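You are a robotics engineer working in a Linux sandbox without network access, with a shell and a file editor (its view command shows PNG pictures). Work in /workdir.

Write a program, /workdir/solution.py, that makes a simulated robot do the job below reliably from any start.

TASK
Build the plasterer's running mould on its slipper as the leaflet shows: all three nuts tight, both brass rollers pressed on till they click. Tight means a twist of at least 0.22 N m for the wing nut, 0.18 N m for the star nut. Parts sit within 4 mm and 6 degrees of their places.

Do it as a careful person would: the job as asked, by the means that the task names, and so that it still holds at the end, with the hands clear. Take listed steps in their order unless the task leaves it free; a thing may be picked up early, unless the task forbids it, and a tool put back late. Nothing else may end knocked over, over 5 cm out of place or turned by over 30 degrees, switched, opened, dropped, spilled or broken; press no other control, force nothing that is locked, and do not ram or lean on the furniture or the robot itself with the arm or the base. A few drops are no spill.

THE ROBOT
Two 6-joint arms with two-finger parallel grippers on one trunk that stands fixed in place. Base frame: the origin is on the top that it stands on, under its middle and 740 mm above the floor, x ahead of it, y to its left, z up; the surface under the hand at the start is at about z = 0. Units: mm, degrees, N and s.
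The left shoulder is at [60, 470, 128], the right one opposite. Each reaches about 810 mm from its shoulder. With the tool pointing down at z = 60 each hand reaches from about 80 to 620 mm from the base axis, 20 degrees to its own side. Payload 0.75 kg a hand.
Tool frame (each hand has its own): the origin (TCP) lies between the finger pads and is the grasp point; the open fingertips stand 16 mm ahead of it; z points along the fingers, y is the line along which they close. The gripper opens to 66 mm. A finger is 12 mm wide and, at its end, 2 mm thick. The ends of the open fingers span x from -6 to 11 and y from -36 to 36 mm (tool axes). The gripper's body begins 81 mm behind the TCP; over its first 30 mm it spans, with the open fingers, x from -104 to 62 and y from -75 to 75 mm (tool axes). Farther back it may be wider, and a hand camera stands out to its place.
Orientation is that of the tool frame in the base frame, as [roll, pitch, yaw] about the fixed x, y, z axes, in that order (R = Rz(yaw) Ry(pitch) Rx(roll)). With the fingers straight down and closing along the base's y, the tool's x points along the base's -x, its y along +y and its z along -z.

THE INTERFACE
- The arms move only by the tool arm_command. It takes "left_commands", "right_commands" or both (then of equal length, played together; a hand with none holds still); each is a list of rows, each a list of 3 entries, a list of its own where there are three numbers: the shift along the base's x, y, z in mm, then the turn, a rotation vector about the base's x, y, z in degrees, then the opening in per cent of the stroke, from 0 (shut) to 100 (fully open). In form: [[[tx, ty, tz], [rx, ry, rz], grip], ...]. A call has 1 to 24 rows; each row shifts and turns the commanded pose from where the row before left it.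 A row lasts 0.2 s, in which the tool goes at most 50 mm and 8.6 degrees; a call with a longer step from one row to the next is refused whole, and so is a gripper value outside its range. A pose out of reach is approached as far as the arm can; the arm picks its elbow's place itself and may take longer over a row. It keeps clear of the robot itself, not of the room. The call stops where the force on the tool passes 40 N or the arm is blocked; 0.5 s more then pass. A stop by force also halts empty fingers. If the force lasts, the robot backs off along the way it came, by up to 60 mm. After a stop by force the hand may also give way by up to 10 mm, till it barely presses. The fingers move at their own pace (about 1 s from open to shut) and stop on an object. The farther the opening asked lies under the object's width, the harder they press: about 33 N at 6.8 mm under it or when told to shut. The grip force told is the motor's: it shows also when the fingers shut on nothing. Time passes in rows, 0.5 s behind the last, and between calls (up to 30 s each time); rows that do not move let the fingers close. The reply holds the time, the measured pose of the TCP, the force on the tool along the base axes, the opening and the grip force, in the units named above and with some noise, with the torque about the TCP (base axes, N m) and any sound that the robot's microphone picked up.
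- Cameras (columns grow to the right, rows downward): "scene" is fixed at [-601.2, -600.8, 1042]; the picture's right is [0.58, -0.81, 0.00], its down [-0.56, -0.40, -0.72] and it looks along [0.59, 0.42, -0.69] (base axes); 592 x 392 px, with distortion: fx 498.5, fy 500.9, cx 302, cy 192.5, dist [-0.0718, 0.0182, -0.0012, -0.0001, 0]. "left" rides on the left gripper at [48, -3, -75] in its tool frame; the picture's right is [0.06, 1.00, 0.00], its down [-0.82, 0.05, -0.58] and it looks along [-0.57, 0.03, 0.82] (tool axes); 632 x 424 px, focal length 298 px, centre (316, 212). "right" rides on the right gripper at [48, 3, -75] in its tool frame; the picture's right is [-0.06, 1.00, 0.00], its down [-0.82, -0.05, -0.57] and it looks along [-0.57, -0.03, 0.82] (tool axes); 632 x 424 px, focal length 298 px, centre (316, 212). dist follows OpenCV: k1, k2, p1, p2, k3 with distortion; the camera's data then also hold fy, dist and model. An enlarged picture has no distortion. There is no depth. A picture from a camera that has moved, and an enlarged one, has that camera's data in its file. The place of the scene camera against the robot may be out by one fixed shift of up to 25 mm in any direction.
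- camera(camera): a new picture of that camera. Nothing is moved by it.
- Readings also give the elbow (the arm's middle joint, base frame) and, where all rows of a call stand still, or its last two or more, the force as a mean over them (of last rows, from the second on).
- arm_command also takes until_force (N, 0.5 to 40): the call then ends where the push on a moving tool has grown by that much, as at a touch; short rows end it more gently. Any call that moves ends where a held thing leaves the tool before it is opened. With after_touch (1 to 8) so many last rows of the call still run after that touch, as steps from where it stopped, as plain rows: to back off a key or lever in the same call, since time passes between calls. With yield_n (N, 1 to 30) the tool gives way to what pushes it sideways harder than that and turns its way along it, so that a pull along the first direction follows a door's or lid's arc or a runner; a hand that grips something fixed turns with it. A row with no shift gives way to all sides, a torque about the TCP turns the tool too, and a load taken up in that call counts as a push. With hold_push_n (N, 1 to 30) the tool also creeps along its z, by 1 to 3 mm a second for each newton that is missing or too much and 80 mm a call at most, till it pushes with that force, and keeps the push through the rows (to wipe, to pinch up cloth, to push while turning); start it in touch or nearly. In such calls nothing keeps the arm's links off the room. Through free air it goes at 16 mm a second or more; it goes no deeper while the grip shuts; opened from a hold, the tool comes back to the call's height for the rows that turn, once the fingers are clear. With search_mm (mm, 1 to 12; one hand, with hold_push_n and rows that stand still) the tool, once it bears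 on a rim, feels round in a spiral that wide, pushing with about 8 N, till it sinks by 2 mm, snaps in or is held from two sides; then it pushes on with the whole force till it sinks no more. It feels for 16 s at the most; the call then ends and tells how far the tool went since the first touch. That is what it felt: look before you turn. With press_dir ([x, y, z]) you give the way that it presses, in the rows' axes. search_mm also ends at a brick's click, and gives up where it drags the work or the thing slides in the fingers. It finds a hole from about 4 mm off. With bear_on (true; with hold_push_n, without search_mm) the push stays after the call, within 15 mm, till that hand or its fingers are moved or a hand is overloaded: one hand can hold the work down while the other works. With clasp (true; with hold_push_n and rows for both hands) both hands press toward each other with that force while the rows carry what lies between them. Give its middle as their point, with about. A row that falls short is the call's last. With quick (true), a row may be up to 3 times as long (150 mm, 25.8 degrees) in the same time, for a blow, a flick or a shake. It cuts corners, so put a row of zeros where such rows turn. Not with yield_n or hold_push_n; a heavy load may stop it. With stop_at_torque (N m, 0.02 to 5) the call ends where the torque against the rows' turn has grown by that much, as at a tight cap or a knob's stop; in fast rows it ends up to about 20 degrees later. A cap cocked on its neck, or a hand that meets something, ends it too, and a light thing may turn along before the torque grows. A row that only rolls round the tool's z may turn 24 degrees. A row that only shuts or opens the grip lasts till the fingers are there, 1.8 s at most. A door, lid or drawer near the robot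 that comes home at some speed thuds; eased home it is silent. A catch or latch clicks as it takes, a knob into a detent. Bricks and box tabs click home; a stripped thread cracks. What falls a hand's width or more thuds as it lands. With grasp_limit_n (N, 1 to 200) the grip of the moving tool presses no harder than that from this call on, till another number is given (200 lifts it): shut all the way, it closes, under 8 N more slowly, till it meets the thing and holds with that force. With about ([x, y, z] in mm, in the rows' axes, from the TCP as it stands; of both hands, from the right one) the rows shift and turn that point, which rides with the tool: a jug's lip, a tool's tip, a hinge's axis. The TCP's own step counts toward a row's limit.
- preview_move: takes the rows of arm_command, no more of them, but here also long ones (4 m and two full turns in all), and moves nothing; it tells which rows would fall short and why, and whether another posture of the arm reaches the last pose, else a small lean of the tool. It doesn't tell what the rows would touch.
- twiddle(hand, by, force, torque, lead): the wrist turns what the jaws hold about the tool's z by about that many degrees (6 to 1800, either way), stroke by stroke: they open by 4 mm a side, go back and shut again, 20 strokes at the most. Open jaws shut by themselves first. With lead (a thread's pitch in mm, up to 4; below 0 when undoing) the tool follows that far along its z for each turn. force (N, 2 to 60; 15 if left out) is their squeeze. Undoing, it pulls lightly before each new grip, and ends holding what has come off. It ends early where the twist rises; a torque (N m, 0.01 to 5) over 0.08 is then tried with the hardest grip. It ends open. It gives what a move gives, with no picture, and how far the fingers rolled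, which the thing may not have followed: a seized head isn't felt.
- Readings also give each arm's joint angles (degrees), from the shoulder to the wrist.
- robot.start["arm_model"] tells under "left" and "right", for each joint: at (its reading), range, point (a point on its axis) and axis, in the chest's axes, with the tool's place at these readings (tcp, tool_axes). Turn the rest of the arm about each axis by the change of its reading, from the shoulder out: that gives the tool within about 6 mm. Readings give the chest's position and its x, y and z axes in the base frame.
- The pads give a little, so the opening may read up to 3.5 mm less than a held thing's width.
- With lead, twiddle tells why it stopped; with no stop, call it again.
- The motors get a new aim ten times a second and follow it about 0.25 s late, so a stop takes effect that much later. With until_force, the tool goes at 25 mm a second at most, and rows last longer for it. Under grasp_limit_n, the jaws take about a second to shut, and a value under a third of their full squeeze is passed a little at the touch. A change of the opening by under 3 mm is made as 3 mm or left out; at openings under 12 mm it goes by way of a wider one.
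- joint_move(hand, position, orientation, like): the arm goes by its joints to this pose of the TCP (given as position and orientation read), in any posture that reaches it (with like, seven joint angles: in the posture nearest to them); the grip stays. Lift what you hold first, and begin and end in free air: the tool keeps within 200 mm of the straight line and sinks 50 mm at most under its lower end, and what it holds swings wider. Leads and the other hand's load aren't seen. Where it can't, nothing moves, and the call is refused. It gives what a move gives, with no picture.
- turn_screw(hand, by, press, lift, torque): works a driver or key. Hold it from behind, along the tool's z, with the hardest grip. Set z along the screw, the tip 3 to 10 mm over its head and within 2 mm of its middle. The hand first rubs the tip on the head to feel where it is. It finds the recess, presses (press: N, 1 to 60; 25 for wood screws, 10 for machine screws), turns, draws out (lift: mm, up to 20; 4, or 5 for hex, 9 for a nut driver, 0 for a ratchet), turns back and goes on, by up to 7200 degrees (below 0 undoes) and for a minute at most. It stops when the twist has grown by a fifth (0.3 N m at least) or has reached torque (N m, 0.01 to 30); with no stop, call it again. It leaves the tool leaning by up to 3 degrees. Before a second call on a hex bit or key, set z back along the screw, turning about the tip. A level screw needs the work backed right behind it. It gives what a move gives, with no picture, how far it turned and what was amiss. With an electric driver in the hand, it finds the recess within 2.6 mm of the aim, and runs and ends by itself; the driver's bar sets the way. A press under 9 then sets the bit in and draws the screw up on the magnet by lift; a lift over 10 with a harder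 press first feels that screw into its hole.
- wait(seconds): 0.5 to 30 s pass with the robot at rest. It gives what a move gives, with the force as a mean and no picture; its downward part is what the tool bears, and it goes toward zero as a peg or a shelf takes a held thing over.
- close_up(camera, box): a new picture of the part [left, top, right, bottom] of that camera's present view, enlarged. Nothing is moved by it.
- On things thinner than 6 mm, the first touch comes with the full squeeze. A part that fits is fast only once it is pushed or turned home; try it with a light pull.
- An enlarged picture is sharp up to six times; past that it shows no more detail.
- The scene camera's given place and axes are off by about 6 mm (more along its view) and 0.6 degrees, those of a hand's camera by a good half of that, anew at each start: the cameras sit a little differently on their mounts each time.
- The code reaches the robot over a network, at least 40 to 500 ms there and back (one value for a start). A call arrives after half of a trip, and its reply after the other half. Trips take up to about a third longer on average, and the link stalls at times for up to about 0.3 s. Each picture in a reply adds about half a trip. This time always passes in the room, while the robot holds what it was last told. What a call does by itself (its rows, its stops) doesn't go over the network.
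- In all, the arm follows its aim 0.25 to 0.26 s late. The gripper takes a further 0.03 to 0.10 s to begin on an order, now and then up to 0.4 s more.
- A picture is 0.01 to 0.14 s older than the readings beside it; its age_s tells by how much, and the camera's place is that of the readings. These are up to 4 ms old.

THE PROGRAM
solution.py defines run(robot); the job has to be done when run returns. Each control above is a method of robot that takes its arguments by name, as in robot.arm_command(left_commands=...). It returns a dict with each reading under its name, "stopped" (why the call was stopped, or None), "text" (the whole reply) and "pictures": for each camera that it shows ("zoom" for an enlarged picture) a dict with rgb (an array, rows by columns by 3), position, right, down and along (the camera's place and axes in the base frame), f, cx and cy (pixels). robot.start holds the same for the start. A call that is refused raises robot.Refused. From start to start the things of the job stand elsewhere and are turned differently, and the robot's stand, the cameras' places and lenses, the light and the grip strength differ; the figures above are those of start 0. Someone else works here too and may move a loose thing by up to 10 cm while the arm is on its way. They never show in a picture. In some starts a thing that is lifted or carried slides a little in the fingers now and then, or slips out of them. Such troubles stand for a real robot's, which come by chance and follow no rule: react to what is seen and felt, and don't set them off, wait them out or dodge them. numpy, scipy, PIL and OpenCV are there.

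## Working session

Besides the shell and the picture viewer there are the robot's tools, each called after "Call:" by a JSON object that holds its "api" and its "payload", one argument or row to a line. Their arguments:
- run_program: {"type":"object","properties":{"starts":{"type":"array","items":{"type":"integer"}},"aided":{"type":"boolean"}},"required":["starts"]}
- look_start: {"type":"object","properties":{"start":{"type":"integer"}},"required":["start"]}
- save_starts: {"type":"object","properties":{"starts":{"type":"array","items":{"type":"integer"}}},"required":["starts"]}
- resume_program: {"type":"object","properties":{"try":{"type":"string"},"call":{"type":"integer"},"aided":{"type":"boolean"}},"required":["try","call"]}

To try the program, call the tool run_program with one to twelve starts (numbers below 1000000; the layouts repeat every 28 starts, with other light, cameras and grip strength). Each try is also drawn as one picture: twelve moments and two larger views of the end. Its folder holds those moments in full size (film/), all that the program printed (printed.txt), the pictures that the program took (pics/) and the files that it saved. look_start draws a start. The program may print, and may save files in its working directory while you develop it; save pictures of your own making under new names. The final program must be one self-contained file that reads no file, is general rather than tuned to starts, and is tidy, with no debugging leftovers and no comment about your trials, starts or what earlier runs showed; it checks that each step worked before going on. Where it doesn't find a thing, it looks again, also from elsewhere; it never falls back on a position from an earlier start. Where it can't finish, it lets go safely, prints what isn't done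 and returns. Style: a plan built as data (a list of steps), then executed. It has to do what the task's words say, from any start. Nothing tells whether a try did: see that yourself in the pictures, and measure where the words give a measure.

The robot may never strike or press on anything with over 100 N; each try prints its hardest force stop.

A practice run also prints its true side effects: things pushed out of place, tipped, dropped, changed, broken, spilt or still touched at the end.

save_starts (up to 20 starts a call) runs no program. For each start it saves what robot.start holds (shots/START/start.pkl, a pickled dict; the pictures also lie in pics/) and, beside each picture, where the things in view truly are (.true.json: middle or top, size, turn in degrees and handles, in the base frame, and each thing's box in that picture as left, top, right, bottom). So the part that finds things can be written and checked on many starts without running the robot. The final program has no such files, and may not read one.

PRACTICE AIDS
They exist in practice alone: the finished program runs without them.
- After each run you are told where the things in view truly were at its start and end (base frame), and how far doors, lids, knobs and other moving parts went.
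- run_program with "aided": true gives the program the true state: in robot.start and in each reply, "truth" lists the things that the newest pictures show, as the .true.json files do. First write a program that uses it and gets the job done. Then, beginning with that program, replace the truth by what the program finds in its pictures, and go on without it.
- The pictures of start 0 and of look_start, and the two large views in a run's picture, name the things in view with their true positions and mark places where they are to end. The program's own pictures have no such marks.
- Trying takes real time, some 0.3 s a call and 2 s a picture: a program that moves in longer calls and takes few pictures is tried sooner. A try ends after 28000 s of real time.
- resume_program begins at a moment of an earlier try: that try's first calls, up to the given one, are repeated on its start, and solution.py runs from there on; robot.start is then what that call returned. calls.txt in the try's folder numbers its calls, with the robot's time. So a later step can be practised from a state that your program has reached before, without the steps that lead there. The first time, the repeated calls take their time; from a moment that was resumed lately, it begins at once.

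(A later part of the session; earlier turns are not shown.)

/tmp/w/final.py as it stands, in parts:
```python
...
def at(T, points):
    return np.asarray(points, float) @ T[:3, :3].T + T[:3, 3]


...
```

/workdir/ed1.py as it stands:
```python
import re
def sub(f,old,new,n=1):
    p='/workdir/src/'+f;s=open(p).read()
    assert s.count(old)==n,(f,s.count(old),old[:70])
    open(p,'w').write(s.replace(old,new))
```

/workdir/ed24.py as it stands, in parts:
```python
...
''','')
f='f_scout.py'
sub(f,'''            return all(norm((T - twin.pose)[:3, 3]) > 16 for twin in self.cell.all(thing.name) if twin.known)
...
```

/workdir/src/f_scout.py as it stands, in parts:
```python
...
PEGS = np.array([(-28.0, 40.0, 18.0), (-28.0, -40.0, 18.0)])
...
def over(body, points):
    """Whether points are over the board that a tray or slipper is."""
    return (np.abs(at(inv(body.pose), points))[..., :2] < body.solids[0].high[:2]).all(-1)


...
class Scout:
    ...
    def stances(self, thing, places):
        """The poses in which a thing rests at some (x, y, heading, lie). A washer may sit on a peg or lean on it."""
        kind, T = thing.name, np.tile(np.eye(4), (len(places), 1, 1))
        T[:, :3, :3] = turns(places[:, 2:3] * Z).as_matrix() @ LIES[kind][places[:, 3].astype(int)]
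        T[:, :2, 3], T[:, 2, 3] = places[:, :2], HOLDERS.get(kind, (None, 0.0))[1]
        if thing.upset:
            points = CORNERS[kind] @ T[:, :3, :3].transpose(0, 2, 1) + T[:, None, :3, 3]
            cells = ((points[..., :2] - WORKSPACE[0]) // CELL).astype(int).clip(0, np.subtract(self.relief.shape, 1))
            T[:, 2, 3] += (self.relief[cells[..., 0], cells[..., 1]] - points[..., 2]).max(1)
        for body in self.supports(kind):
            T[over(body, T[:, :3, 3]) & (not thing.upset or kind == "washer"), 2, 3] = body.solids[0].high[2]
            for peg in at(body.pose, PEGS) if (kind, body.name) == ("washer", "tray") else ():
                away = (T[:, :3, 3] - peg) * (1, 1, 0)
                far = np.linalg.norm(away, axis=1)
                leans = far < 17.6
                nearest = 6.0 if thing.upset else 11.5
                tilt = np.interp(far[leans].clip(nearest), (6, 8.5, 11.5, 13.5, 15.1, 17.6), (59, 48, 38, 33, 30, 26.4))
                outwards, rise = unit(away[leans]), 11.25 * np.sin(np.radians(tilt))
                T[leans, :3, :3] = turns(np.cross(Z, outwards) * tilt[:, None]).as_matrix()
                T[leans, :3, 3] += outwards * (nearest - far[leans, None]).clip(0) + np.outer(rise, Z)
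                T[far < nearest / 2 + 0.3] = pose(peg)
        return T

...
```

```bash
cd /workdir && cat src/g_hands.py
```

```text
# ---------------------------------------------------------------- grips

Grip = namedtuple("Grip", "cost pose held width play")
Move = namedtuple("Move", "cost grip opening")
# A part starts to go onto its pin or into its hole at the height of entry, with the point that is its mouth.
WayOn = namedtuple("WayOn", "entry mouth near_enough")
FAIR, FLANGE = 10.0, 123.5


def slid(thing):
    """How far a thing may slide and turn in the fingers: mostly down, and about the line through the pads."""
    return (1.2, 0.7, 5, 6, 6, 6) if thing.name in SYMMETRY else (1.2, 0.7, 5, 1, 6, 1)


def pinch(point, heading, lean, roll=0.0):
    """The tool's pose with the ends of its pads on both sides of a point."""
    axes = downward(heading, lean) @ turn(X * roll)
    return pose(point - axes @ PADS, axes)


def cornered(height, lean):
    """Where the pads have to be for the lowest corner of the fingertips to be at this height."""
    return Z * (height + 5 * np.sqrt(2) * np.cos(np.radians(abs(lean) - 45)))


def grips(point, width, headings, leans, cost=0.0, skews=(0,), rolls=(0,), stays=0.0, shy=0.0):
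    """Grips at a point, or with the fingertips' corner at a height; the pads stay shy of it by so much.
    Closing turns the thing by their skew, and by their roll but for a share that stays."""
    def spot(heading, lean):
        back = turn(Z * heading) @ X * np.sign(lean) * shy
        return back + (cornered(point, lean) if np.isscalar(point) else point)

    return [Grip(cost + (lean / 35) ** 2 + abs(skew) / 20 + abs(roll) / 8,
                 pinch(spot(heading, lean), heading + skew, lean, roll),
                 pinch(spot(heading, lean), heading, lean, stays * roll),
                 width, np.array([0, 0, 0, abs(roll), 0, abs(skew)]) / 2)
            for lean in leans for heading in headings for skew in skews for roll in rolls]


ALL_ROUND, LEANS, STEEP, TILTS = range(0, 360, 10), range(-56, 57, 4), range(-56, 57, 8), (-22, -11, 11, 22)
SLANTED, STRETCHED = np.outer((1, -1), range(28, 57, 4)).ravel(), np.outer((1, -1), np.arange(44, 67, 1.5)).ravel()
ACROSS = [90 + side + off for side in (0, 180) for off in range(-30, 31, 10)]
GRIPS = {kind: sorted(ways, key=first) for kind, ways in {
    "slipper": grips((41.7, 0, 17), 32.6, (90, 270), range(-12, 13, 6)),
    "stock": grips((14, 0, 106), 18, (0, 180), range(-28, 29, 7)),
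    "template": grips((-42.5, -10.75, 137), 2.5, (0, 180), range(-28, 29, 7)),
    "brace": grips((0, 23, 54), 15.8, (90, 270), range(-42, 43, 7)),
    "washer": grips(0.4, 21.5, ALL_ROUND, LEANS) + grips(1.6, 21.5, ALL_ROUND, LEANS, 0.3)
    + grips((0, 0, 5.6), 21.5, ALL_ROUND, SLANTED, 0.5, rolls=(-8, 0, 8), stays=0.8)
    + grips((0, 0, 5.6), 21.5, ALL_ROUND, SLANTED, 2.0, rolls=(-24, -16, 16, 24), stays=0.8)
    + grips((0, 0, 3.3), 21.5, ALL_ROUND, SLANTED, 0.5, rolls=(-24, -16, 16, 24), stays=0.8)
    + grips((0, 0, 3.3), 21.5, ALL_ROUND, SLANTED, 1.5, rolls=(-32, 32), stays=0.8),
    "wing nut": grips(3.0, 15, ACROSS, LEANS) + grips(3.5, 15, ACROSS, STEEP, rolls=TILTS)
    + grips((0, 0, 16), 41, (0, 180), LEANS, 0.5)
    + grips((0, -15.5, 17), 3.6, (90, 270), STEEP, 1.5, (-40, -20, 0, 20, 40), (-15, 0, 15))
    + grips((0, 15.5, 17), 3.6, (90, 270), STEEP, 1.5, (-40, -20, 0, 20, 40), (-15, 0, 15)),
    "star nut": grips((0, 0, 22.5), 30, range(30, 360, 60), LEANS, 0, (-20, -10, 0, 10, 20))
    + grips((0, 0, 22.5), 31, ALL_ROUND, STEEP, 1.0, rolls=(0,) + TILTS) + grips(19.0, 31, ALL_ROUND, STRETCHED, 1.5)
    + grips((0, 0, 24), 31, ALL_ROUND, (-28, -20, -14, -8, 8, 14, 20, 28), 4.0,
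            rolls=(-30, -16, -10, -5, 5, 10, 16, 30), shy=6),
    "roller": grips(4.0, 24, ALL_ROUND, LEANS) + grips((0, 0, 12), 24, ALL_ROUND, STEEP, rolls=TILTS)
    + grips(9.0, 24, ALL_ROUND, STRETCHED, 1.0) + grips(10.0, 23, ALL_ROUND, STRETCHED, 3.0, shy=5)
    + grips(11.0, 23, ALL_ROUND, STRETCHED, 6.0, shy=8) + grips(11.0, 23, ALL_ROUND, STRETCHED, 10.0, shy=11),
}.items()}
FINE_SKINS = {kind: skin(SHAPES[kind], 2.5) for kind in SYMMETRY}


def righting(kind, *jaws):
    """Grips from all sides that fingers can get to, for jaws of (point, width, (heading, roll) ways to close, cost)."""
    def free(grip):
        points = at(grip.pose, np.vstack([finger_skin(min(grip.width + 7, OPEN)), HAND_SKIN]))
        return kind in SYMMETRY or gaps(points, [(SHAPES[kind], np.eye(4))], 1).min() > 0.5

    return list(filter(free, (
        Grip(cost, T, T, width, np.zeros(6)) for point, width, ways, cost in jaws for heading, roll in ways
        for lean in np.arange(-180, 180, 7.5) for T in [pose(point, downward(heading, lean, roll)) @ pose(-PADS)])))


ALONG_X, ALONG_Y, ALONG_Z = ((90, 0), (270, 0)), ((0, 0), (180, 0)), ((0, 90), (0, -90))
ANY_WAY = [(heading, 0) for heading in range(0, 360, 15)]
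RIGHTING = {kind: righting(kind, *jaws) for kind, jaws in {
    "stock": [((26.5, 0, 58), 57.5, ALONG_X, 0.3), ((26.5, 0, 62), 57, ALONG_X, 0), ((12, 0, 133), 6, ALONG_X, 3),
              ((-46, 0, 113), 22.2, ALONG_Z, 3), ((-46, 0, 8.6), 17.2, ALONG_Z, 3), ((0, 0, -9), 50, ALONG_X, 2)],
    "template": [((11, 2, 125), 30, ALONG_X, 0), ((-42.5, -10.75, 138), 25, ALONG_X, 0),
                 ((11, 2, 124.75), 2.5, ALONG_Z, 1), ((11.5, -10.75, 70), 29, ALONG_X, 2),
                 ((-47, -10.75, 113), 26.5, ALONG_Z, 3)] + [((11.5, y, 70), 29, ALONG_X, 4) for y in (-15.4, -6.1)],
    "brace": [((0, 49.25, 22), 13.5, ALONG_Y, 0), ((0, 23, 54), 15.8, ALONG_X, 0), ((0, -35, 6), 28, ALONG_X, 2)]
    + [((x, y, 5.8), 11.6, ALONG_Z, 1.5) for x in (-5, 5) for y in (-45, -28)],
    "wing nut": [((x, 0, 16), 41, ALONG_Y, abs(x) / 4) for x in (-3.5, -2, 0, 2, 3.5)]
    + [((0, 0, 7), 15, [(heading, 0) for heading in ACROSS], 0)]
    + [((0, y, 17), 3.6, ALONG_X, 1.5) for y in (-15.5, 15.5)],
    "star nut": [((0, 0, 21), 31, ANY_WAY, 0)],
    "roller": [((0, 0, 9), 24, ANY_WAY, 0)],
}.items()}


def slant(axes):
    """How ill it suits the fingers to point and close along these axes (any number of sets) as they take or let go."""
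    lean, roll = np.degrees(np.arccos(np.clip(-axes[..., 2, 2], -1, 1))), np.degrees(np.abs(axes[..., 2, 1]))
    return np.where((lean < 63) & (roll < 25), (lean / 35) ** 2 + roll / 8, np.inf)


def fallen(kind, T):
    return kind in RIGHTING and tilt_of(T) > 20


def grips_between(kind, start, goals):
    """The grips by which to take a thing from a pose to one of some goals, the best first."""
    if not (fallen(kind, start) or fallen(kind, goals[0])):
        return GRIPS[kind]
    poses = np.array([grip.pose for grip in RIGHTING[kind]])
    costs = slant(start @ poses) + slant(np.array(goals)[:, None] @ poses).min(0)
    ways = [grip._replace(cost=grip.cost + cost) for grip, cost in zip(RIGHTING[kind], costs) if cost < np.inf]
    return sorted(ways, key=first)


def laid(kind, spot, axes):
    """The pose in which a thing with these axes rests on a spot of the bench."""
    points = SKINS[kind] @ axes.T
    return pose(spot[:3, 3] - np.r_[(points.min(0) + points.max(0))[:2] / 2, points[:, 2].min()], axes)


def way_up(arm, T):
    """The shift for each mm of height as a hand comes to a pose or leaves it: near the robot, along its lean."""
    axis, side = T[:3, 2] / T[2, 2], unit(T[:3, 1] * (1, 1, 0))
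    return Z if arm.spare(arm.joints(T), OPEN) > 25 else axis - side * (axis @ side)


def span(arm, kind, start, grip):
    """The opening at which the fingers just clear a thing in a pose as they come down to a grip."""
    if kind not in FINE_SKINS:
        return grip.width + 1
    T = start @ grip.pose
    points = at(start, FINE_SKINS[kind]) - np.multiply.outer((0, 6, 12), way_up(arm, T))[:, None]
    x, y, z = (at(inv(T), np.vstack(points)) - FINGERTIPS).T
    return 2 * (np.abs(y) + 0.1 * z)[(z < 1) & (np.abs(x) < 5.5 - 0.28 * z)].max(initial=grip.width / 2)


def overhang(T, opening, level):
    """How far a tool pose has to rise for the fingers, and by more the hand, to stay above a level."""
    return max(level + 0.3 - at(T, finger_skin(opening))[:, 2].min(), level + 3.5 - at(T, HAND_SKIN)[:, 2].min(), 0.0)


def remembered(method):
    """Has a method of an arm, a tool pose and further values keep its answers till the hands' memo is cleared."""
    def lookup(self, arm, T, *rest):
        key = (method, arm, np.round(T * 20).astype(int).tobytes(), rest)
        if key not in self.memo:
            self.memo[key] = method(self, arm, T, *rest)
        return self.memo[key]
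    return lookup


# ---------------------------------------------------------------- taking and putting

class Hands:
    """Taking things and putting them somewhere."""

    def __init__(self, cell):
        self.cell, self.scout, self.failures, self.memo = cell, Scout(cell), [], {}

    def footing(self, thing, T):
        """The level that the fingers have to stay above for a thing in this pose."""
        tray, level = self.cell.one("tray"), at(T, SKINS[thing.name])[:, 2].min()
        if thing.name == "template" and not fallen(thing.name, T):
            level += FLANGE
        if over(tray, T[:3, 3]):
            return tray.solids[0].high[2]
        return round(level + 1.2 * (level > 100), 1) if level > 4 else 0.0

    def obstacles(self, thing, level):
        """All but a thing itself that stands higher than a level."""
        if (thing, level) not in self.memo:
            bodies = [body.shape for body in self.cell.things if body.known and body is not thing] + [TRUNK]
            kept = [([solid for solid in solids if at(T, solid.corners)[:, 2].max() > level + 2], T)
                    for solids, T in bodies]
            self.memo[thing, level] = [body for body in kept if body[0]]
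        return self.memo[thing, level]

    @remembered
    def strain(self, arm, T):
        """How ill a tool pose suits an arm; infinite out of its reach. Poses like those that failed count as ill."""
        q = arm.joints(T)
        if joint_room(q) < 0.4 or joint_room(arm.joints(moved(T, way_up(arm, T) * 30))) < 0.2:
            return np.inf
        failed = sum(3 * np.exp(-(norm(step_of(inv(F) @ T)) / 18) ** 2) for F in self.failures)
        posture = 0.3 * (q[3] / 60) ** 2 + (max(50 - q[2], 0) / 30) ** 2 + 0.2 * (q[5] / 170) ** 2
        return failed + 1.0 / joint_room(q) + posture

    @remembered
    def crowding(self, arm, T, opening, thing, level):
        """How narrow it is for the hand to come down to a pose at a thing; infinite if it can't."""
        obstacles, above = self.obstacles(thing, level), at(T, HAND_SKIN)[:, 2].min() - level
        if overhang(T, opening, level) > 0.6 or arm.spare(arm.joints(T), opening) < -9:
            return np.inf
        if gaps(at(T, finger_skin(opening)), obstacles, 1).min() < 0.7:
            return np.inf
        path = [arm.joints(moved(T, shift)) for shift in np.outer((0, 6, 15, 30), way_up(arm, T))]
        fingers, rest, _ = self.cell.room(arm, path, obstacles, opening, within=16, floor=-16)
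        return 3 / fingers + 12 / rest + (max(12 - above, 0) / 4) ** 2 if fingers > 0.7 and rest > 4 else np.inf

    @remembered
    def hindrance(self, arm, T, opening):
        """How near the robot's own check comes to keeping the hand from a pose; infinite if it does."""
        if arm.spare(arm.joints(T), opening) > 25:
            return 0.0
        if abs(arm.opening - opening) > 5:
            arm.set_grip(opening)
        inwards = T[:3, 1] * np.sign(T[:3, 1] @ arm.inwards(T))
        T = moved(T, inwards * (opening - arm.opening) / 2)
        for rise, margin, cost in ((0, 1, np.inf), (22, 3, np.inf), (0, 3, 6.0), (0, 5.5, 2.5), (0, 8, 0.8)):
            if not self.cell.reaches(arm, moved(T, way_up(arm, T) * rise), margin):
                return cost
        return 0.0

    @remembered
    def ending(self, arm, T, width, thing, level):
        """How ill it suits to let go of a thing at this tool pose, or as much higher as the fingers need."""
        cost = self.strain(arm, T)
        rise = overhang(T, width + 8, level) if cost < np.inf else np.inf
        if rise > (8 if level else 15) or arm.spare(arm.joints(T), width + 8) < 16:
            return np.inf
        return cost + rise / 4 + self.crowding(arm, moved(T, Z * rise), width + 8, thing, level)

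    def best_move(self, arm, thing, start, goals, bound=np.inf):
        """The best way for an arm to take a thing from a pose to one of the goals at less than a cost, or None."""
        here, there, best = self.footing(thing, start), self.footing(thing, goals[0]), None
        in_reach = all(norm(T[:3, 3] - arm.shoulder) < 800 for T in (start, goals[0]))
        for grip in grips_between(thing.name, start, goals) if in_reach else ():
            if grip.cost + 2.2 >= bound:
                break
            T, ways = start @ grip.pose, []
            cost = grip.cost + self.strain(arm, T)
            for slack in (4, 8, 13) if cost + 2.1 < bound else ():
                opening = min(span(arm, thing.name, start, grip) + slack, OPEN)
                crowding = self.crowding(arm, T, opening, thing, here)
                if crowding == np.inf:
                    break
                ways.append(Move(cost + 4 / slack + crowding, grip, opening))
            if ways and min(way.cost for way in ways) + 0.9 < bound:
                more = min(self.ending(arm, goal @ grip.held, grip.width, thing, there) for goal in goals)
                for way in ways:
                    hindrance = self.hindrance(arm, T, way.opening) if way.cost + more < bound else 0.0
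                    if way.cost + more + hindrance < bound:
                        best = way._replace(cost=way.cost + more + hindrance)
                        bound = best.cost
                    if hindrance > 0:
                        break
        return best

    def choose(self, arm, things, goals, limit=np.inf):
        """The best way within a limit of cost to take one of the things to one of the goals: (thing, move) or None."""
        best = None
        for thing in sorted(things, key=lambda thing: -thing.pose[0, 3]):
            move = self.best_move(arm, thing, thing.pose, goals, limit)
            if move:
                best, limit = (thing, move), move.cost
        return best

    def watch(self, arm, thing, *others):
        """Look at a thing, first in the whole view with all round it and then enlarged."""
        cell, self.memo = self.cell, {}
        slacks = {thing: slid(thing) if thing is arm.load else NUDGED}
        seen = cell.look(arm, [*others, thing], slacks=slacks)[thing]
        points = at(thing.pose, SKINS[thing.name])
        if cell.frame(arm, points) is not None:
            seen = cell.look(arm, [thing], points, slacks)[thing]
        return seen

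    def confirm(self, arm, thing, *others):
        """Make sure that a thing is about where it should be, if need be from other sides."""
        for attempt in range(3):
            if self.watch(arm, thing, *others):
                return
            here, points = unit(thing.pose[:3, 3] - arm.camera.pose[:3, 3]), at(thing.pose, SKINS[thing.name][::20])
            if attempt == 2 or not self.cell.go_and_see(arm, points, 170, liking=lambda ray: -ray @ here):
                raise Trouble("the %s isn't where it should be" % thing.name, thing)

    def approach(self, arm, thing, local, opening):
        """Bring the hand to 2 mm above a tool pose in a thing's frame, looking at the thing on the way."""
        cell, way = self.cell, way_up(arm, thing.pose @ local)
        hover = max(at(thing.pose, SKINS[thing.name])[:, 2].max() + 14 - at(thing.pose @ local, PADS)[2], 25)
        self.failures.append(thing.pose @ local)
        arm.set_grip(opening or 18)
        cell.travel(arm, moved(thing.pose @ local, way * hover))
        arm.pause()
        seen = self.watch(arm, thing, *cell.landmarks(thing))
        if not seen:
            raise Trouble("the %s isn't where it was" % thing.name, thing)
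        if not opening:
            arm.set_grip(0)
        level = self.footing(thing, thing.pose)
        if self.crowding(arm, thing.pose @ local, max(opening - 4, 0), thing, level) == np.inf:
            raise Trouble("there is too little room at the %s" % thing.name)
        arm.settle(moved(thing.pose @ local, way * (hover - 4)), 1.5)
        arm.line(moved(thing.pose @ local, way * 4))
        cell.look(arm, [thing], at(thing.pose, SKINS[thing.name]))
        arm.settle(moved(thing.pose @ local, way * 2), 1.0, tries=3)

    def take(self, arm, thing, move):
        grip = move.grip
        self.cell.park(self.cell.other(arm))
        self.approach(arm, thing, grip.pose, move.opening)
        arm.line(thing.pose @ grip.pose, free=False)
        if self.footing(thing, thing.pose) > 100:
            arm.settle(thing.pose @ grip.pose, 0.6, tries=3)
        off = step_of(inv(arm.pose) @ thing.pose @ grip.pose)
        log('   off', off, arm.short)
        leeway = (move.opening - span(arm, thing.name, thing.pose, grip)) / 2 + 1
        if abs(off[1]) > leeway or norm(off[:3]) > (3.5 if thing.name == "washer" else 6):
            raise Trouble("the fingers don't get round the %s" % thing.name)
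        thing.upset = thing.name != "slipper"
        arm.set_grip(0)
        widest = grip.width + (1.5 if thing.name == "wing nut" else 4.5)
        if not max(grip.width - 4.5, 0.3 * grip.width) < arm.opening < widest:
            raise Trouble("the fingers missed the %s" % thing.name, thing)
        self.failures.pop()
        held = arm.pose @ nudge(off * (1, 0, 1, 0, 1, 0)) @ inv(grip.held)
        thing.put(arm, held, grip.play + (0.8, 0.4, 0.8, 1, 1.2, 2), arm.pose @ pose(PADS))
        thing.loosen((0, 0, 0, 0, 0, 6 * (thing.name in SYMMETRY)))
        arm.load, arm.clamp = thing, arm.opening

    @staticmethod
    def lift(arm, height, plumb=8.0):
        """Rise by a height, the first of it straight up."""
        start, way = arm.pose, way_up(arm, arm.pose)
        if way is not Z:
            arm.line(moved(start, Z * plumb))
        arm.line(moved(start, Z * plumb + way * (height - plumb)))

    def grab(self, arm, thing, move):
        """Take a thing, lift it clear, and see how it lies in the fingers."""
        self.take(arm, thing, move)
        self.lift(arm, *{"stock": (40, 25), "template": (25, 20)}.get(thing.name, [30]))
        self.watch(arm, thing)
        log('in hand', thing.name, arm.opening, step_of(inv(move.grip.held) @ inv(thing.local)))

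    @staticmethod
    def tool_for(arm, T):
        """The tool's pose that brings its load to this pose."""
        return T @ inv(arm.load.local)

    def cramped(self, arm, goal):
        """Whether the hand can't bring its load to a goal, as that now lies in the fingers."""
        T, level = self.tool_for(arm, goal), self.footing(arm.load, goal)
        rise = overhang(T, arm.clamp + 8, level)
        q = arm.joints(moved(T, Z * rise))
        fingers, rest, _ = self.cell.room(arm, [q], self.obstacles(arm.load, level), arm.clamp + 4, within=8, floor=-2)
        return rise > (11 if level else 19) or joint_room(q) < -0.2 or fingers < -0.5 or rest < 3

    def landing(self, arm, goals):
        """The goal that suits the load best as it lies in the hand."""
        def cost(goal):
            T, level = self.tool_for(arm, goal), self.footing(arm.load, goal)
            return min(self.ending(arm, T, arm.clamp, arm.load, level), 50) + min(self.strain(arm, T), 50) / 100

        self.memo = {}
        for goal in sorted(goals, key=cost):
            if not self.cramped(arm, goal):
                return goal
        raise Trouble("there is no room to put the %s down" % arm.load.name)

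    def let_go(self, arm, parent, T, spreads):
        """Open the fingers, note the load as resting in that pose, and rise clear of it."""
        thing, arm.load = arm.load, None
        arm.set_grip(min(arm.opening + 9, OPEN))
        thing.put(parent, T, spreads, pose(T[:3, 3]))
        rising = at(arm.pose, finger_skin(arm.opening)) + np.multiply.outer(range(0, 100, 6), Z)[:, None]
        if thing.name not in SYMMETRY and gaps(np.vstack(rising), [thing.shape], 1).min() < -1.5:
            arm.line(arm.pose @ pose(-Z * 50))
        tips = at(arm.pose, finger_skin(arm.opening))[:, 2].min()
        self.lift(arm, max(at(T, SKINS[thing.name])[:, 2].max() + 16 - tips, 20))

    def lower(self, arm, goal, entry):
        """Let the load down in short, light steps; gives how far above the goal it stopped."""
        thing = arm.load
        for step in (4, 4, 6, 7, 7, 7, 7, 7):
            before = thing.pose[2, 3] - goal[2, 3]
            arm.line(self.tool_for(arm, moved(goal, Z * max(min(before, entry) - step, -1.5))), 6, free=False)
            height = thing.pose[2, 3] - goal[2, 3]
            log('   lower', step_of(inv(goal) @ thing.pose))
            if height < 0.7 or before - height < 1.0:
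                break
        return height

    def sighting(self, arm, T, target):
        """A tool pose near this one from which the hand's camera sees some points past its load."""
        cell, thing = self.cell, arm.load
        obstacles, load = cell.around(arm, thing), at(thing.local, SKINS[thing.name])
        rated = []
        for heading in range(0, 360, 30):
            for far in (0, 12, 24):
                near = moved(T, turn(Z * heading) @ X * far)
                eye, q = at(near, arm.camera.local[:3, 3]), arm.joints(near)
                carried = [(arm.fingers.solids, near), (thing.solids, near @ thing.local)]
                depth = cast(obstacles + carried, eye, unit(target - eye))[0]
                hidden = (depth < np.linalg.norm(target - eye, axis=1) - 6).mean()
                if joint_room(q) > 0.5:
                    rated.append((hidden + far / 100, len(rated), near, q))
        for _, _, near, q in sorted(rated):
            if cell.room(arm, [q], obstacles, load=load).min() > 7:
                return near
        return T

    def put(self, arm, parent, goals, way_on=WayOn(0.0, (0, 0, 0), 3.5)):
        """Bring the load to one of the goals, on a thing or on the bench, and let go; gives its pose on that."""
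        cell, thing, (entry, mouth, near_enough) = self.cell, arm.load, way_on
        local = self.landing(arm, goals) if parent is None else inv(parent.pose) @ self.landing(arm, goals)

        def goal(height=0.0):
            return moved(local if parent is None else parent.pose @ local, Z * height)

        def ring():
            return at(goal(entry), np.array(mouth) + [(x, y, 0) for x in (-7, 0, 7) for y in (-7, 0, 7)])

        def look(things, enlarged=True):
            points = np.vstack([at(thing.pose, SKINS[thing.name]), ring()]) if enlarged else None
            seen, self.memo = cell.look(arm, things, points, {thing: slid(thing), parent: NUDGED}), {}
            if self.cramped(arm, goal()):
                raise Trouble("the %s lies badly in the fingers" % thing.name)
            return seen

        near = [body for body in cell.things if parent is not None and (
            body is parent or body.parent is parent and norm(body.pose[:3, 3] - goal()[:3, 3]) < 150)]
        rise = overhang(self.tool_for(arm, goal()), arm.clamp + 8, self.footing(thing, goal()))
        entry = max(entry, rise)
        within, spreads = (0.6, (0.4, 0.4, 1.5, 0.5, 0.5, 1.5)) if entry > rise else (1.0, (1, 1, 0.1, 0.1, 0.1, 2))
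        cell.travel(arm, self.sighting(arm, self.tool_for(arm, goal(entry + 15)), ring()))
        arm.pause()
        seen = [look(near + [thing], enlarged) for enlarged in (False, True)]
        if near and not any(result[body] for result in seen for body in near):
            raise Trouble("the %s isn't where it was" % parent.name, parent)
        arm.line(self.tool_for(arm, goal(entry + 7)))
        for deeper in (0, 0, 1.7, -1.7, 3.4, -3.4):
            look([thing] + near)
            aside = deeper * unit((thing.pose - arm.camera.pose)[:3, 3] * (1, 1, 0))
            arm.settle(self.tool_for(arm, moved(goal(entry + 3), aside)), within, at(thing.local, mouth))
            log('   aligned', deeper, step_of(inv(goal()) @ thing.pose))
            if self.lower(arm, moved(goal(rise), aside), entry - rise) < near_enough:
                self.let_go(arm, parent, goal(), spreads)
                return local
            arm.line(self.tool_for(arm, goal(entry + 5)))
            thing.loosen(np.multiply(slid(thing), 0.3), arm.pivot())
        raise Trouble("the %s doesn't go on" % thing.name)

    @staticmethod
    def creep(arm, T):
        """Go to a pose in short steps that sink little, so as to press only lightly on what the fingers rest on."""
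        sink = 2.5
        for left in range(int(norm((T - arm.pose)[:3, 3]) / 3.5) + 1, 0, -1):
            step = blend(arm.pose, T, 1 / left)
            reply = arm.line(moved(step, Z * max(arm.pose[2, 3] - sink - step[2, 3], 0)), 5, free=False)
            sink = np.interp(reply[arm.side + "_force"][2], (4, 12), (2.5, -1))

    def strokes(self, arm, washer, points, headings):
        """Ways of drawing a corner of the shut fingertips along some points at a washer: (cost, tool poses)."""
        level, ways = self.footing(washer, washer.pose), []
        for grip in grips(0, 0, headings, (-52, -45, -38, 38, 45, 52)):
            path = [pose(point) @ grip.pose for point in points]
            cost = sum(self.strain(arm, T) + self.crowding(arm, T, 0, washer, level) for T in path)
            ways.append((4 * grip.cost + cost, path))
        return ways

    def stroke(self, arm, washer, ways):
        """Move a washer by the best of some ways of (cost, tool poses, its pose after); False if none will do."""
        for cost, path, end in sorted(ways, key=first)[:12]:
            if cost < np.inf and all(self.hindrance(arm, T, 0) < np.inf for T in path):
                log('drag', at(path[0], FINGERTIPS), at(path[-1], FINGERTIPS), end[:3, 3], cost, 0, step_of(path[0]))
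                before = at(washer.pose, Z * 5)
                self.cell.park(self.cell.other(arm))
                self.approach(arm, washer, inv(washer.pose) @ moved(path[0], Z * 2), 0)
                shift = (at(washer.pose, Z * 5) - before) * (1, 1, 0)
                for T in path:
                    self.creep(arm, moved(T, shift))
                self.lift(arm, 30)
                slope = tilt_of(end) / 6
                washer.put(None, moved(end, shift), (2, 2, 0.1 + slope / 3, 0.1 + slope, 0.1 + slope, 2))
                self.confirm(arm, washer, *self.cell.landmarks(washer))
                return True
        return False

    def unseat(self, arm, washer):
        """Tip a washer off its peg, away from the shoulder, by pressing on its rim."""
        top, ways, washer.upset = at(washer.pose, Z * 5), [], True
        self.scout.map_relief()
        obstacles = self.obstacles(washer, self.footing(washer, washer.pose))
        for heading in range(0, 360, 15):
            ray = turn(Z * heading) @ X
            end = self.scout.stances(washer, np.array([[*(top + 7 * ray)[:2], 0, 0]]))[0]
            if ray @ arm.inwards(end) < -0.8 and gaps(np.array([top + 21 * ray - Z * 9]), obstacles, 12).min() > 9:
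                points = [top + far * ray - Z * deep for far, deep in ((11, 2), (14, 4), (18, 7))]
                for skew in range(-30, 31, 10):
                    for cost, path in self.strokes(arm, washer, points, (heading + skew - 90, heading + skew + 90)):
                        nearness = 20 / max(arm.spare(arm.joints(path[0]), 0), 1)
                        ways.append((cost + abs(skew) / 10 - 2 * ray[0] + nearness, path, end))
        return self.stroke(arm, washer, ways)

    def drag(self, arm, washer, goals):
        """Draw a washer that can't be pinched into the open, with a corner of the shut fingertips in its hole."""
        level, hole = self.footing(washer, washer.pose), at(washer.pose, Z * 5)
        obstacles = self.obstacles(washer, level)
        start = np.r_[hole[:2], level + 2.5]

        def gap(a, b):
            return gaps(np.linspace(a, b, 15), obstacles, 40).min()

        def cost(way):
            via, end = way
            return (norm(via - start) + norm(end - via)) / 6 - min(gap(end, end), 32) - end[0] / 8

        rays, least = [turn(Z * heading) @ X for heading in range(0, 360, 15)], min(gap(start, start), 11.5) - 0.3
        bends = [start + ray * far for ray in rays for far in (7, 14, 24)]
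        bends = [via for via in bends if gap(start, via) > least and gap(via, via) > 12]
        ways = [(via, via + ray * far) for via in bends for ray in rays[::2] for far in (10, 25, 40)]
        ways = [(via, end) for via, end in ways if gap(via, end) > 12
                and all(self.footing(washer, pose(end * (1, 1, 0) + 11 * ray)) == level for ray in rays[::6])]
        tried = []
        for via, end in sorted(ways, key=cost):
            if len(tried) < 8 and all(norm(end - other) > 10 for other in tried):
                tried.append(end)
                points = [hole - Z * 3, start + unit(via - start) * 6 - Z * 0.5, via - Z * 0.5, end - Z * 0.5]
                rest = pose(end - Z * 2.5)
                if self.best_move(arm, washer, rest, goals, FAIR) and self.stroke(
                        arm, washer, [(*way, rest) for way in self.strokes(arm, washer, points, ALL_ROUND)]):
                    return True
        return False
```

```bash
cd /workdir && python3 - <<'E'
from ed1 import sub
sub('f_scout.py','''            T[over(body, T[:, :3, 3]) & (not thing.upset or kind == "washer"), 2, 3] = body.solids[0].high[2]
            for peg in at(body.pose, PEGS) if (kind, body.name) == ("washer", "tray") else ():
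''','''            pegged = (kind, body.name) == ("washer", "tray")
            T[over(body, T[:, :3, 3]) & (pegged or not thing.upset), 2, 3] = body.solids[0].high[2]
            for peg in at(body.pose, PEGS) if pegged else ():
''')
E
cat src/d_belief.py; sed -n 530,560p runs/052_start324/log.txt | cut -c1-220; sed -n 7150,7170p runs/052_start324/log.txt | cut -c1-220
```

```text
# ---------------------------------------------------------------- what is known

class Belief:
    """One Gaussian estimate of the arms' errors, the cameras' mounts and the things' poses."""

    def __init__(self):
        self.cov, self.members = np.zeros((0, 0)), []

    def enrol(self, member, spreads):
        self.members.append(member)
        self.cov = block_diag(self.cov, np.diag(np.square(spreads)))
        return slice(len(self.cov) - len(spreads), len(self.cov))

    def between(self, body, frame):
        """How the unknowns move a body against a frame, as steps in the body's own axes."""
        return np.linalg.solve(twists(body.pose), body.rows() - (0 if frame is None else frame.rows()))

    def spread(self, body, frame, play=(0.12, 0.12, 0.12, 0.06, 0.06, 0.06)):
        rows = self.between(body, frame)
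        return rows @ self.cov @ rows.T + np.diag(np.square(play))

    def learn(self, body, frame, spread, found):
        """Take in a match of the body against the frame, in rounds, since the step may be a large one."""
        rows = self.between(body, frame)
        play = spread - rows @ self.cov @ rows.T
        step = (spread - play) @ np.linalg.solve(np.eye(6) + found.weight @ spread, found.pull)
        wanted = inv(frame.pose) @ body.pose @ nudge(step)
        miss = step + play @ np.linalg.solve(np.eye(6) + found.weight @ spread, found.pull)
        for _ in range(3):
            change = self.cov @ rows.T @ np.linalg.solve(rows @ self.cov @ rows.T + play, miss)
            for member in self.members:
                member.correct(change[member.slots])
            rows, miss = self.between(body, frame), step_of(inv(body.pose) @ frame.pose @ wanted)
        lever = self.cov @ rows.T
        self.cov -= lever @ np.linalg.solve(np.eye(6) + found.weight @ (rows @ lever + play), found.weight) @ lever.T
        self.cov = (self.cov + self.cov.T) / 2


class Body:
    """Solids that rest on the bench (no parent), on another body or in a hand."""

    def __init__(self, belief, name, solids):
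        self.belief, self.name, self.solids = belief, name, solids
        self.parent, self.local, self.placed = None, np.eye(4), False
        self.looks, self.upset = 0, False
        self.slots = belief.enrol(self, np.zeros(6))

    @property
    def known(self):
        return self.placed and getattr(self.parent, "known", True)

    @property
    def pose(self):
        return self.local if self.parent is None else self.parent.pose @ self.local

    @property
    def shape(self):
        return self.solids, self.pose

    def rows(self):
        rows = np.zeros((6, len(self.belief.cov))) if self.parent is None else self.parent.rows()
        rows[:, self.slots] += twists(self.pose)
        return rows

    def correct(self, step):
        """Go by a screw motion, and leave the doubt about the pose as it was for the parent."""
        change = pose(turn(step[3:] / 2) @ step[:3], turn(step[3:]))
        self.local = self.local @ change
        carry, cov = np.linalg.solve(twists(change), twists(np.eye(4))), self.belief.cov
        cov[self.slots] = carry @ cov[self.slots]
        cov[:, self.slots] = cov[:, self.slots] @ carry.T

    def put(self, parent, T, spreads, frame=None):
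        """Start afresh from this pose, unsure by the spreads along and about a frame's axes."""
        self.parent, self.placed = parent, True
        self.local = T if parent is None else inv(parent.pose) @ T
        self.belief.cov[self.slots] = self.belief.cov[:, self.slots] = 0
        self.loosen(spreads, frame)

    def lose(self):
        """Keep its pose only as a hint of where to look for it."""
        self.put(None, self.pose, np.zeros(6))
        self.placed = False

    def doubt(self, spreads, frame=None):
        """The covariance, in its own axes, of spreads along and about a frame's axes."""
        root = np.diag(np.array(spreads, float))
        if frame is not None:
            root = np.linalg.solve(twists(self.pose), twists(frame) @ root)
        return root @ root.T

    def loosen(self, spreads, frame=None):
        self.belief.cov[self.slots, self.slots] += self.doubt(spreads, frame)
        self.looks = 0
[344 552s]   fit 344 left stock q 0.78 n 63 step [ 0.   -0.5  -0.54 -0.19 -0.02 -0.24] sd [1.23 1.27 1.38 0.29 0.29 0.29]
[344 552s]   fit 344 left brace q 0.75 n 111 step [-2.16 -0.02  1.35 -0.05  0.55 -0.13] sd [0.84 0.39 1.36 0.16 0.31 0.25]
[344 552s]   fit 344 left brace q 0.79 n 106 step [-0.22 -0.47  0.94  0.32  0.19 -0.31] sd [0.49 0.45 1.27 0.23 0.21 0.27]
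[344 552s]   fit 344 left slipper q 0.96 n 111 step [ 0.26 -0.38 -0.03 -0.11 -0.01  0.01] sd [0.25 0.23 1.07 0.12 0.14 0.11]
[344 552s]   fit 344 left washer q 0.86 n 52 step [-1.67  0.23  3.31 -0.04 -0.04  0.09] sd [0.89 0.36 2.25 0.14 0.16 1.32]
[345 552s]   fit 345 left washer q 0.84 n 117 step [-1.26 -0.14  2.91 -0.   -0.02 -0.01] sd [0.86 0.3  2.24 0.14 0.16 1.23]
[349 557s]   fit 349 left washer q 0.88 n 121 step [-1.01 -0.17  2.37  0.   -0.01 -0.03] sd [0.89 0.39 1.9  0.15 0.17 1.05]
[354 564s]    off [-0.17  0.34  2.53 -0.2   0.17 -0.15] False
[356 567s] arm_command {} stopped: stopped in row 2 (left hand): the held thing left the tool; the commanded pose is now the measured one 
[356 567s] TROUBLE the washer slipped out of the fingers
[356 567s] LOST washer [254.18 -16.88 160.64  -0.11   0.19 -24.46]
[363 581s]   fit 363 right slipper q 0.75 n 148 step [ 1.51  0.78 -0.21  0.07 -0.12 -0.17] sd [1.91 1.91 1.94 0.27 0.27 0.25]
[363 581s]   fit 363 right tray q 0.79 n 87 step [-1.21  0.07 -0.5  -0.02  0.04 -0.05] sd [1.19 0.87 1.65 0.15 0.17 0.16]
[363 581s]   fit 363 right leaflet q 0.95 n 134 step [-1.9  -0.59  2.53  0.38  0.11  0.36] sd [0.73 0.84 1.21 0.14 0.13 0.11]
[363 581s]   fit 363 right stock q 0.89 n 101 step [ 0.16 -0.92  0.94 -0.1  -0.03  0.02] sd [0.41 1.19 1.6  0.18 0.18 0.15]
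[363 581s]   fit 363 right template q 0.72 n 47 step [-2.64  0.25 -0.06  0.03  0.29  0.27] sd [1.44 3.17 2.27 0.2  0.38 0.3 ]
[363 581s]   fit 363 right brace q 0.92 n 32 step [-0.52 -0.21  0.76 -0.04 -0.08  0.01] sd [0.3  1.07 1.7  0.2  0.19 0.21]
[363 581s]   fit 363 right star nut q 0.97 n 35 step [-2.53 -0.55 -1.24 -0.02  0.04  0.07] sd [7.59 1.28 5.17 0.12 0.11 0.66]
[363 581s]   fit 363 right roller q 1.00 n 21 step [ 1.09 -2.61 -1.98 -0.   -0.01  0.01] sd [4.82 7.97 6.77 0.1  0.12 0.56]
[363 581s]   fit 363 right wing nut q 0.91 n 37 step [ 1.66  0.32 -2.85 -0.    0.01  0.06] sd [3.81 0.79 6.85 0.1  0.11 0.34]
[363 581s]    spot washer lie 0 5 [254.18 -16.88 160.64  -0.11   0.19 -24.46] q 0.26 n 15 [-0.97  7.17 -8.97 -5.45 -4.95 -0.03]
[363 581s]    spot washer lie 0 0 [ 289.27 -129.64   20.86    0.      0.    137.99] None None
[363 581s]    spot washer lie 0 5 [ 289.27 -129.64   20.86    0.      0.    137.99] None None
[363 581s]    spot washer lie 0 0 [204.74 330.93   8.01   0.     0.   105.48] None None
[363 581s]    spot washer lie 0 5 [204.74 330.93   8.01   0.     0.   105.48] None None
[363 581s]    spot washer lie 0 0 [ 289.89 -138.68    0.02   -0.     -0.   -112.4 ] None None
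[363 581s]    spot washer lie 0 5 [ 289.89 -138.68    0.02   -0.     -0.   -112.4 ] None None
[363 581s]    spot washer lie 0 0 [300.31 -38.18   0.02   0.     0.    64.19] None None
[363 581s]    spot washer lie 0 5 [300.31 -38.18   0.02   0.     0.    64.19] None None
[363 581s]    spot washer lie 0 0 [278.5  -79.43  33.01   0.     0.   -13.92] None None
[363 581s]    spot washer lie 0 5 [278.5  -79.43  33.01   0.     0.   -13.92] None None
[917 2115s]    spot washer lie 0 0 [277.16  15.3    0.02   0.     0.   -52.01] q 0.04 n 26 [-3.47 -8.31  2.16  0.   -0.   -0.  ]
[917 2115s]    spot washer lie 0 5 [277.16  15.3    0.02   0.     0.   -52.01] q 0.10 n 38 [-5.43  1.73  5.72 18.37 -5.62  0.  ]
[917 2115s]    FOUND washer [ 257.65  -11.95  146.74   -0.07    1.04 -154.64]
[921 2139s]   fit 921 right slipper q 0.75 n 179 step [ 0.07 -1.22  0.69 -0.19  0.01 -0.04] sd [1.24 1.18 1.35 0.21 0.21 0.21]
[921 2139s]   fit 921 right brace q 0.88 n 74 step [-0.3  -0.25 -0.5   0.05 -0.03 -0.03] sd [0.54 0.35 1.31 0.15 0.15 0.11]
[921 2139s]   fit 921 right stock q 0.91 n 130 step [-0.1   0.13 -0.18 -0.01 -0.04  0.05] sd [0.57 0.24 1.13 0.12 0.13 0.1 ]
[921 2139s]   fit 921 right brace q 0.83 n 76 step [-0.09 -0.01  0.49 -0.    0.04  0.01] sd [0.49 0.45 1.24 0.11 0.12 0.1 ]
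[922 2139s]   fit 922 right washer q 0.95 n 111 step [ 2.19  0.11 -3.23  0.33 -0.18 -0.  ] sd [2.9  2.83 4.35 0.67 0.69 0.55]
[922 2139s] move washer cost 2.826394147451499 [  -2.41    2.02   17.1  -169.14   61.56    0.  ] 35.5294630965318
[927 2158s]   fit 927 left brace q 0.81 n 114 step [-1.13  0.1   0.72 -0.15  0.12 -0.02] sd [1.07 1.04 1.35 0.22 0.22 0.21]
[927 2158s]   fit 927 left brace q 0.81 n 105 step [-0.22 -0.32 -0.15  0.02  0.01 -0.08] sd [0.42 0.47 1.3  0.17 0.15 0.15]
[927 2158s]   fit 927 left stock q 0.89 n 73 step [ 0.01  0.11 -0.58  0.09 -0.01  0.04] sd [0.19 0.24 1.   0.14 0.12 0.1 ]
[927 2158s]   fit 927 left slipper q 0.99 n 101 step [-0.01 -0.39  0.37 -0.15  0.02  0.01] sd [0.19 0.19 1.03 0.09 0.11 0.09]
[927 2158s]   fit 927 left washer q 0.83 n 55 step [ 0.76 -0.8   2.75 -0.02 -0.   -0.01] sd [0.77 0.56 2.25 0.47 0.49 0.54]
[928 2158s]   fit 928 left washer q 0.83 n 128 step [ 0.74 -0.64  2.38  0.07  0.    0.  ] sd [0.74 0.53 2.23 0.45 0.47 0.53]
[931 2163s]   fit 931 left washer q 0.90 n 126 step [ 0.47 -0.21  2.02  0.11 -0.02  0.01] sd [0.78 0.56 1.86 0.42 0.43 0.52]
[934 2167s]    off [ 0.11 -0.43 -0.02  0.06  0.01  0.12] False
[935 2168s] TROUBLE the fingers missed the washer
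[935 2168s] LOST washer [ 257.18  -13.21  145.57   -0.25    0.38 -154.65]
[941 2178s]   fit 941 left slipper q 0.74 n 155 step [-0.38  0.32  0.81 -0.02  0.06 -0.09] sd [1.44 1.55 1.67 0.2  0.2  0.2 ]
[941 2178s]   fit 941 left tray q 1.00 n 18 step [ 0.04 -1.08 -0.42 -0.02  0.01  0.07] sd [1.16 1.73 1.58 0.13 0.13 0.12]
```

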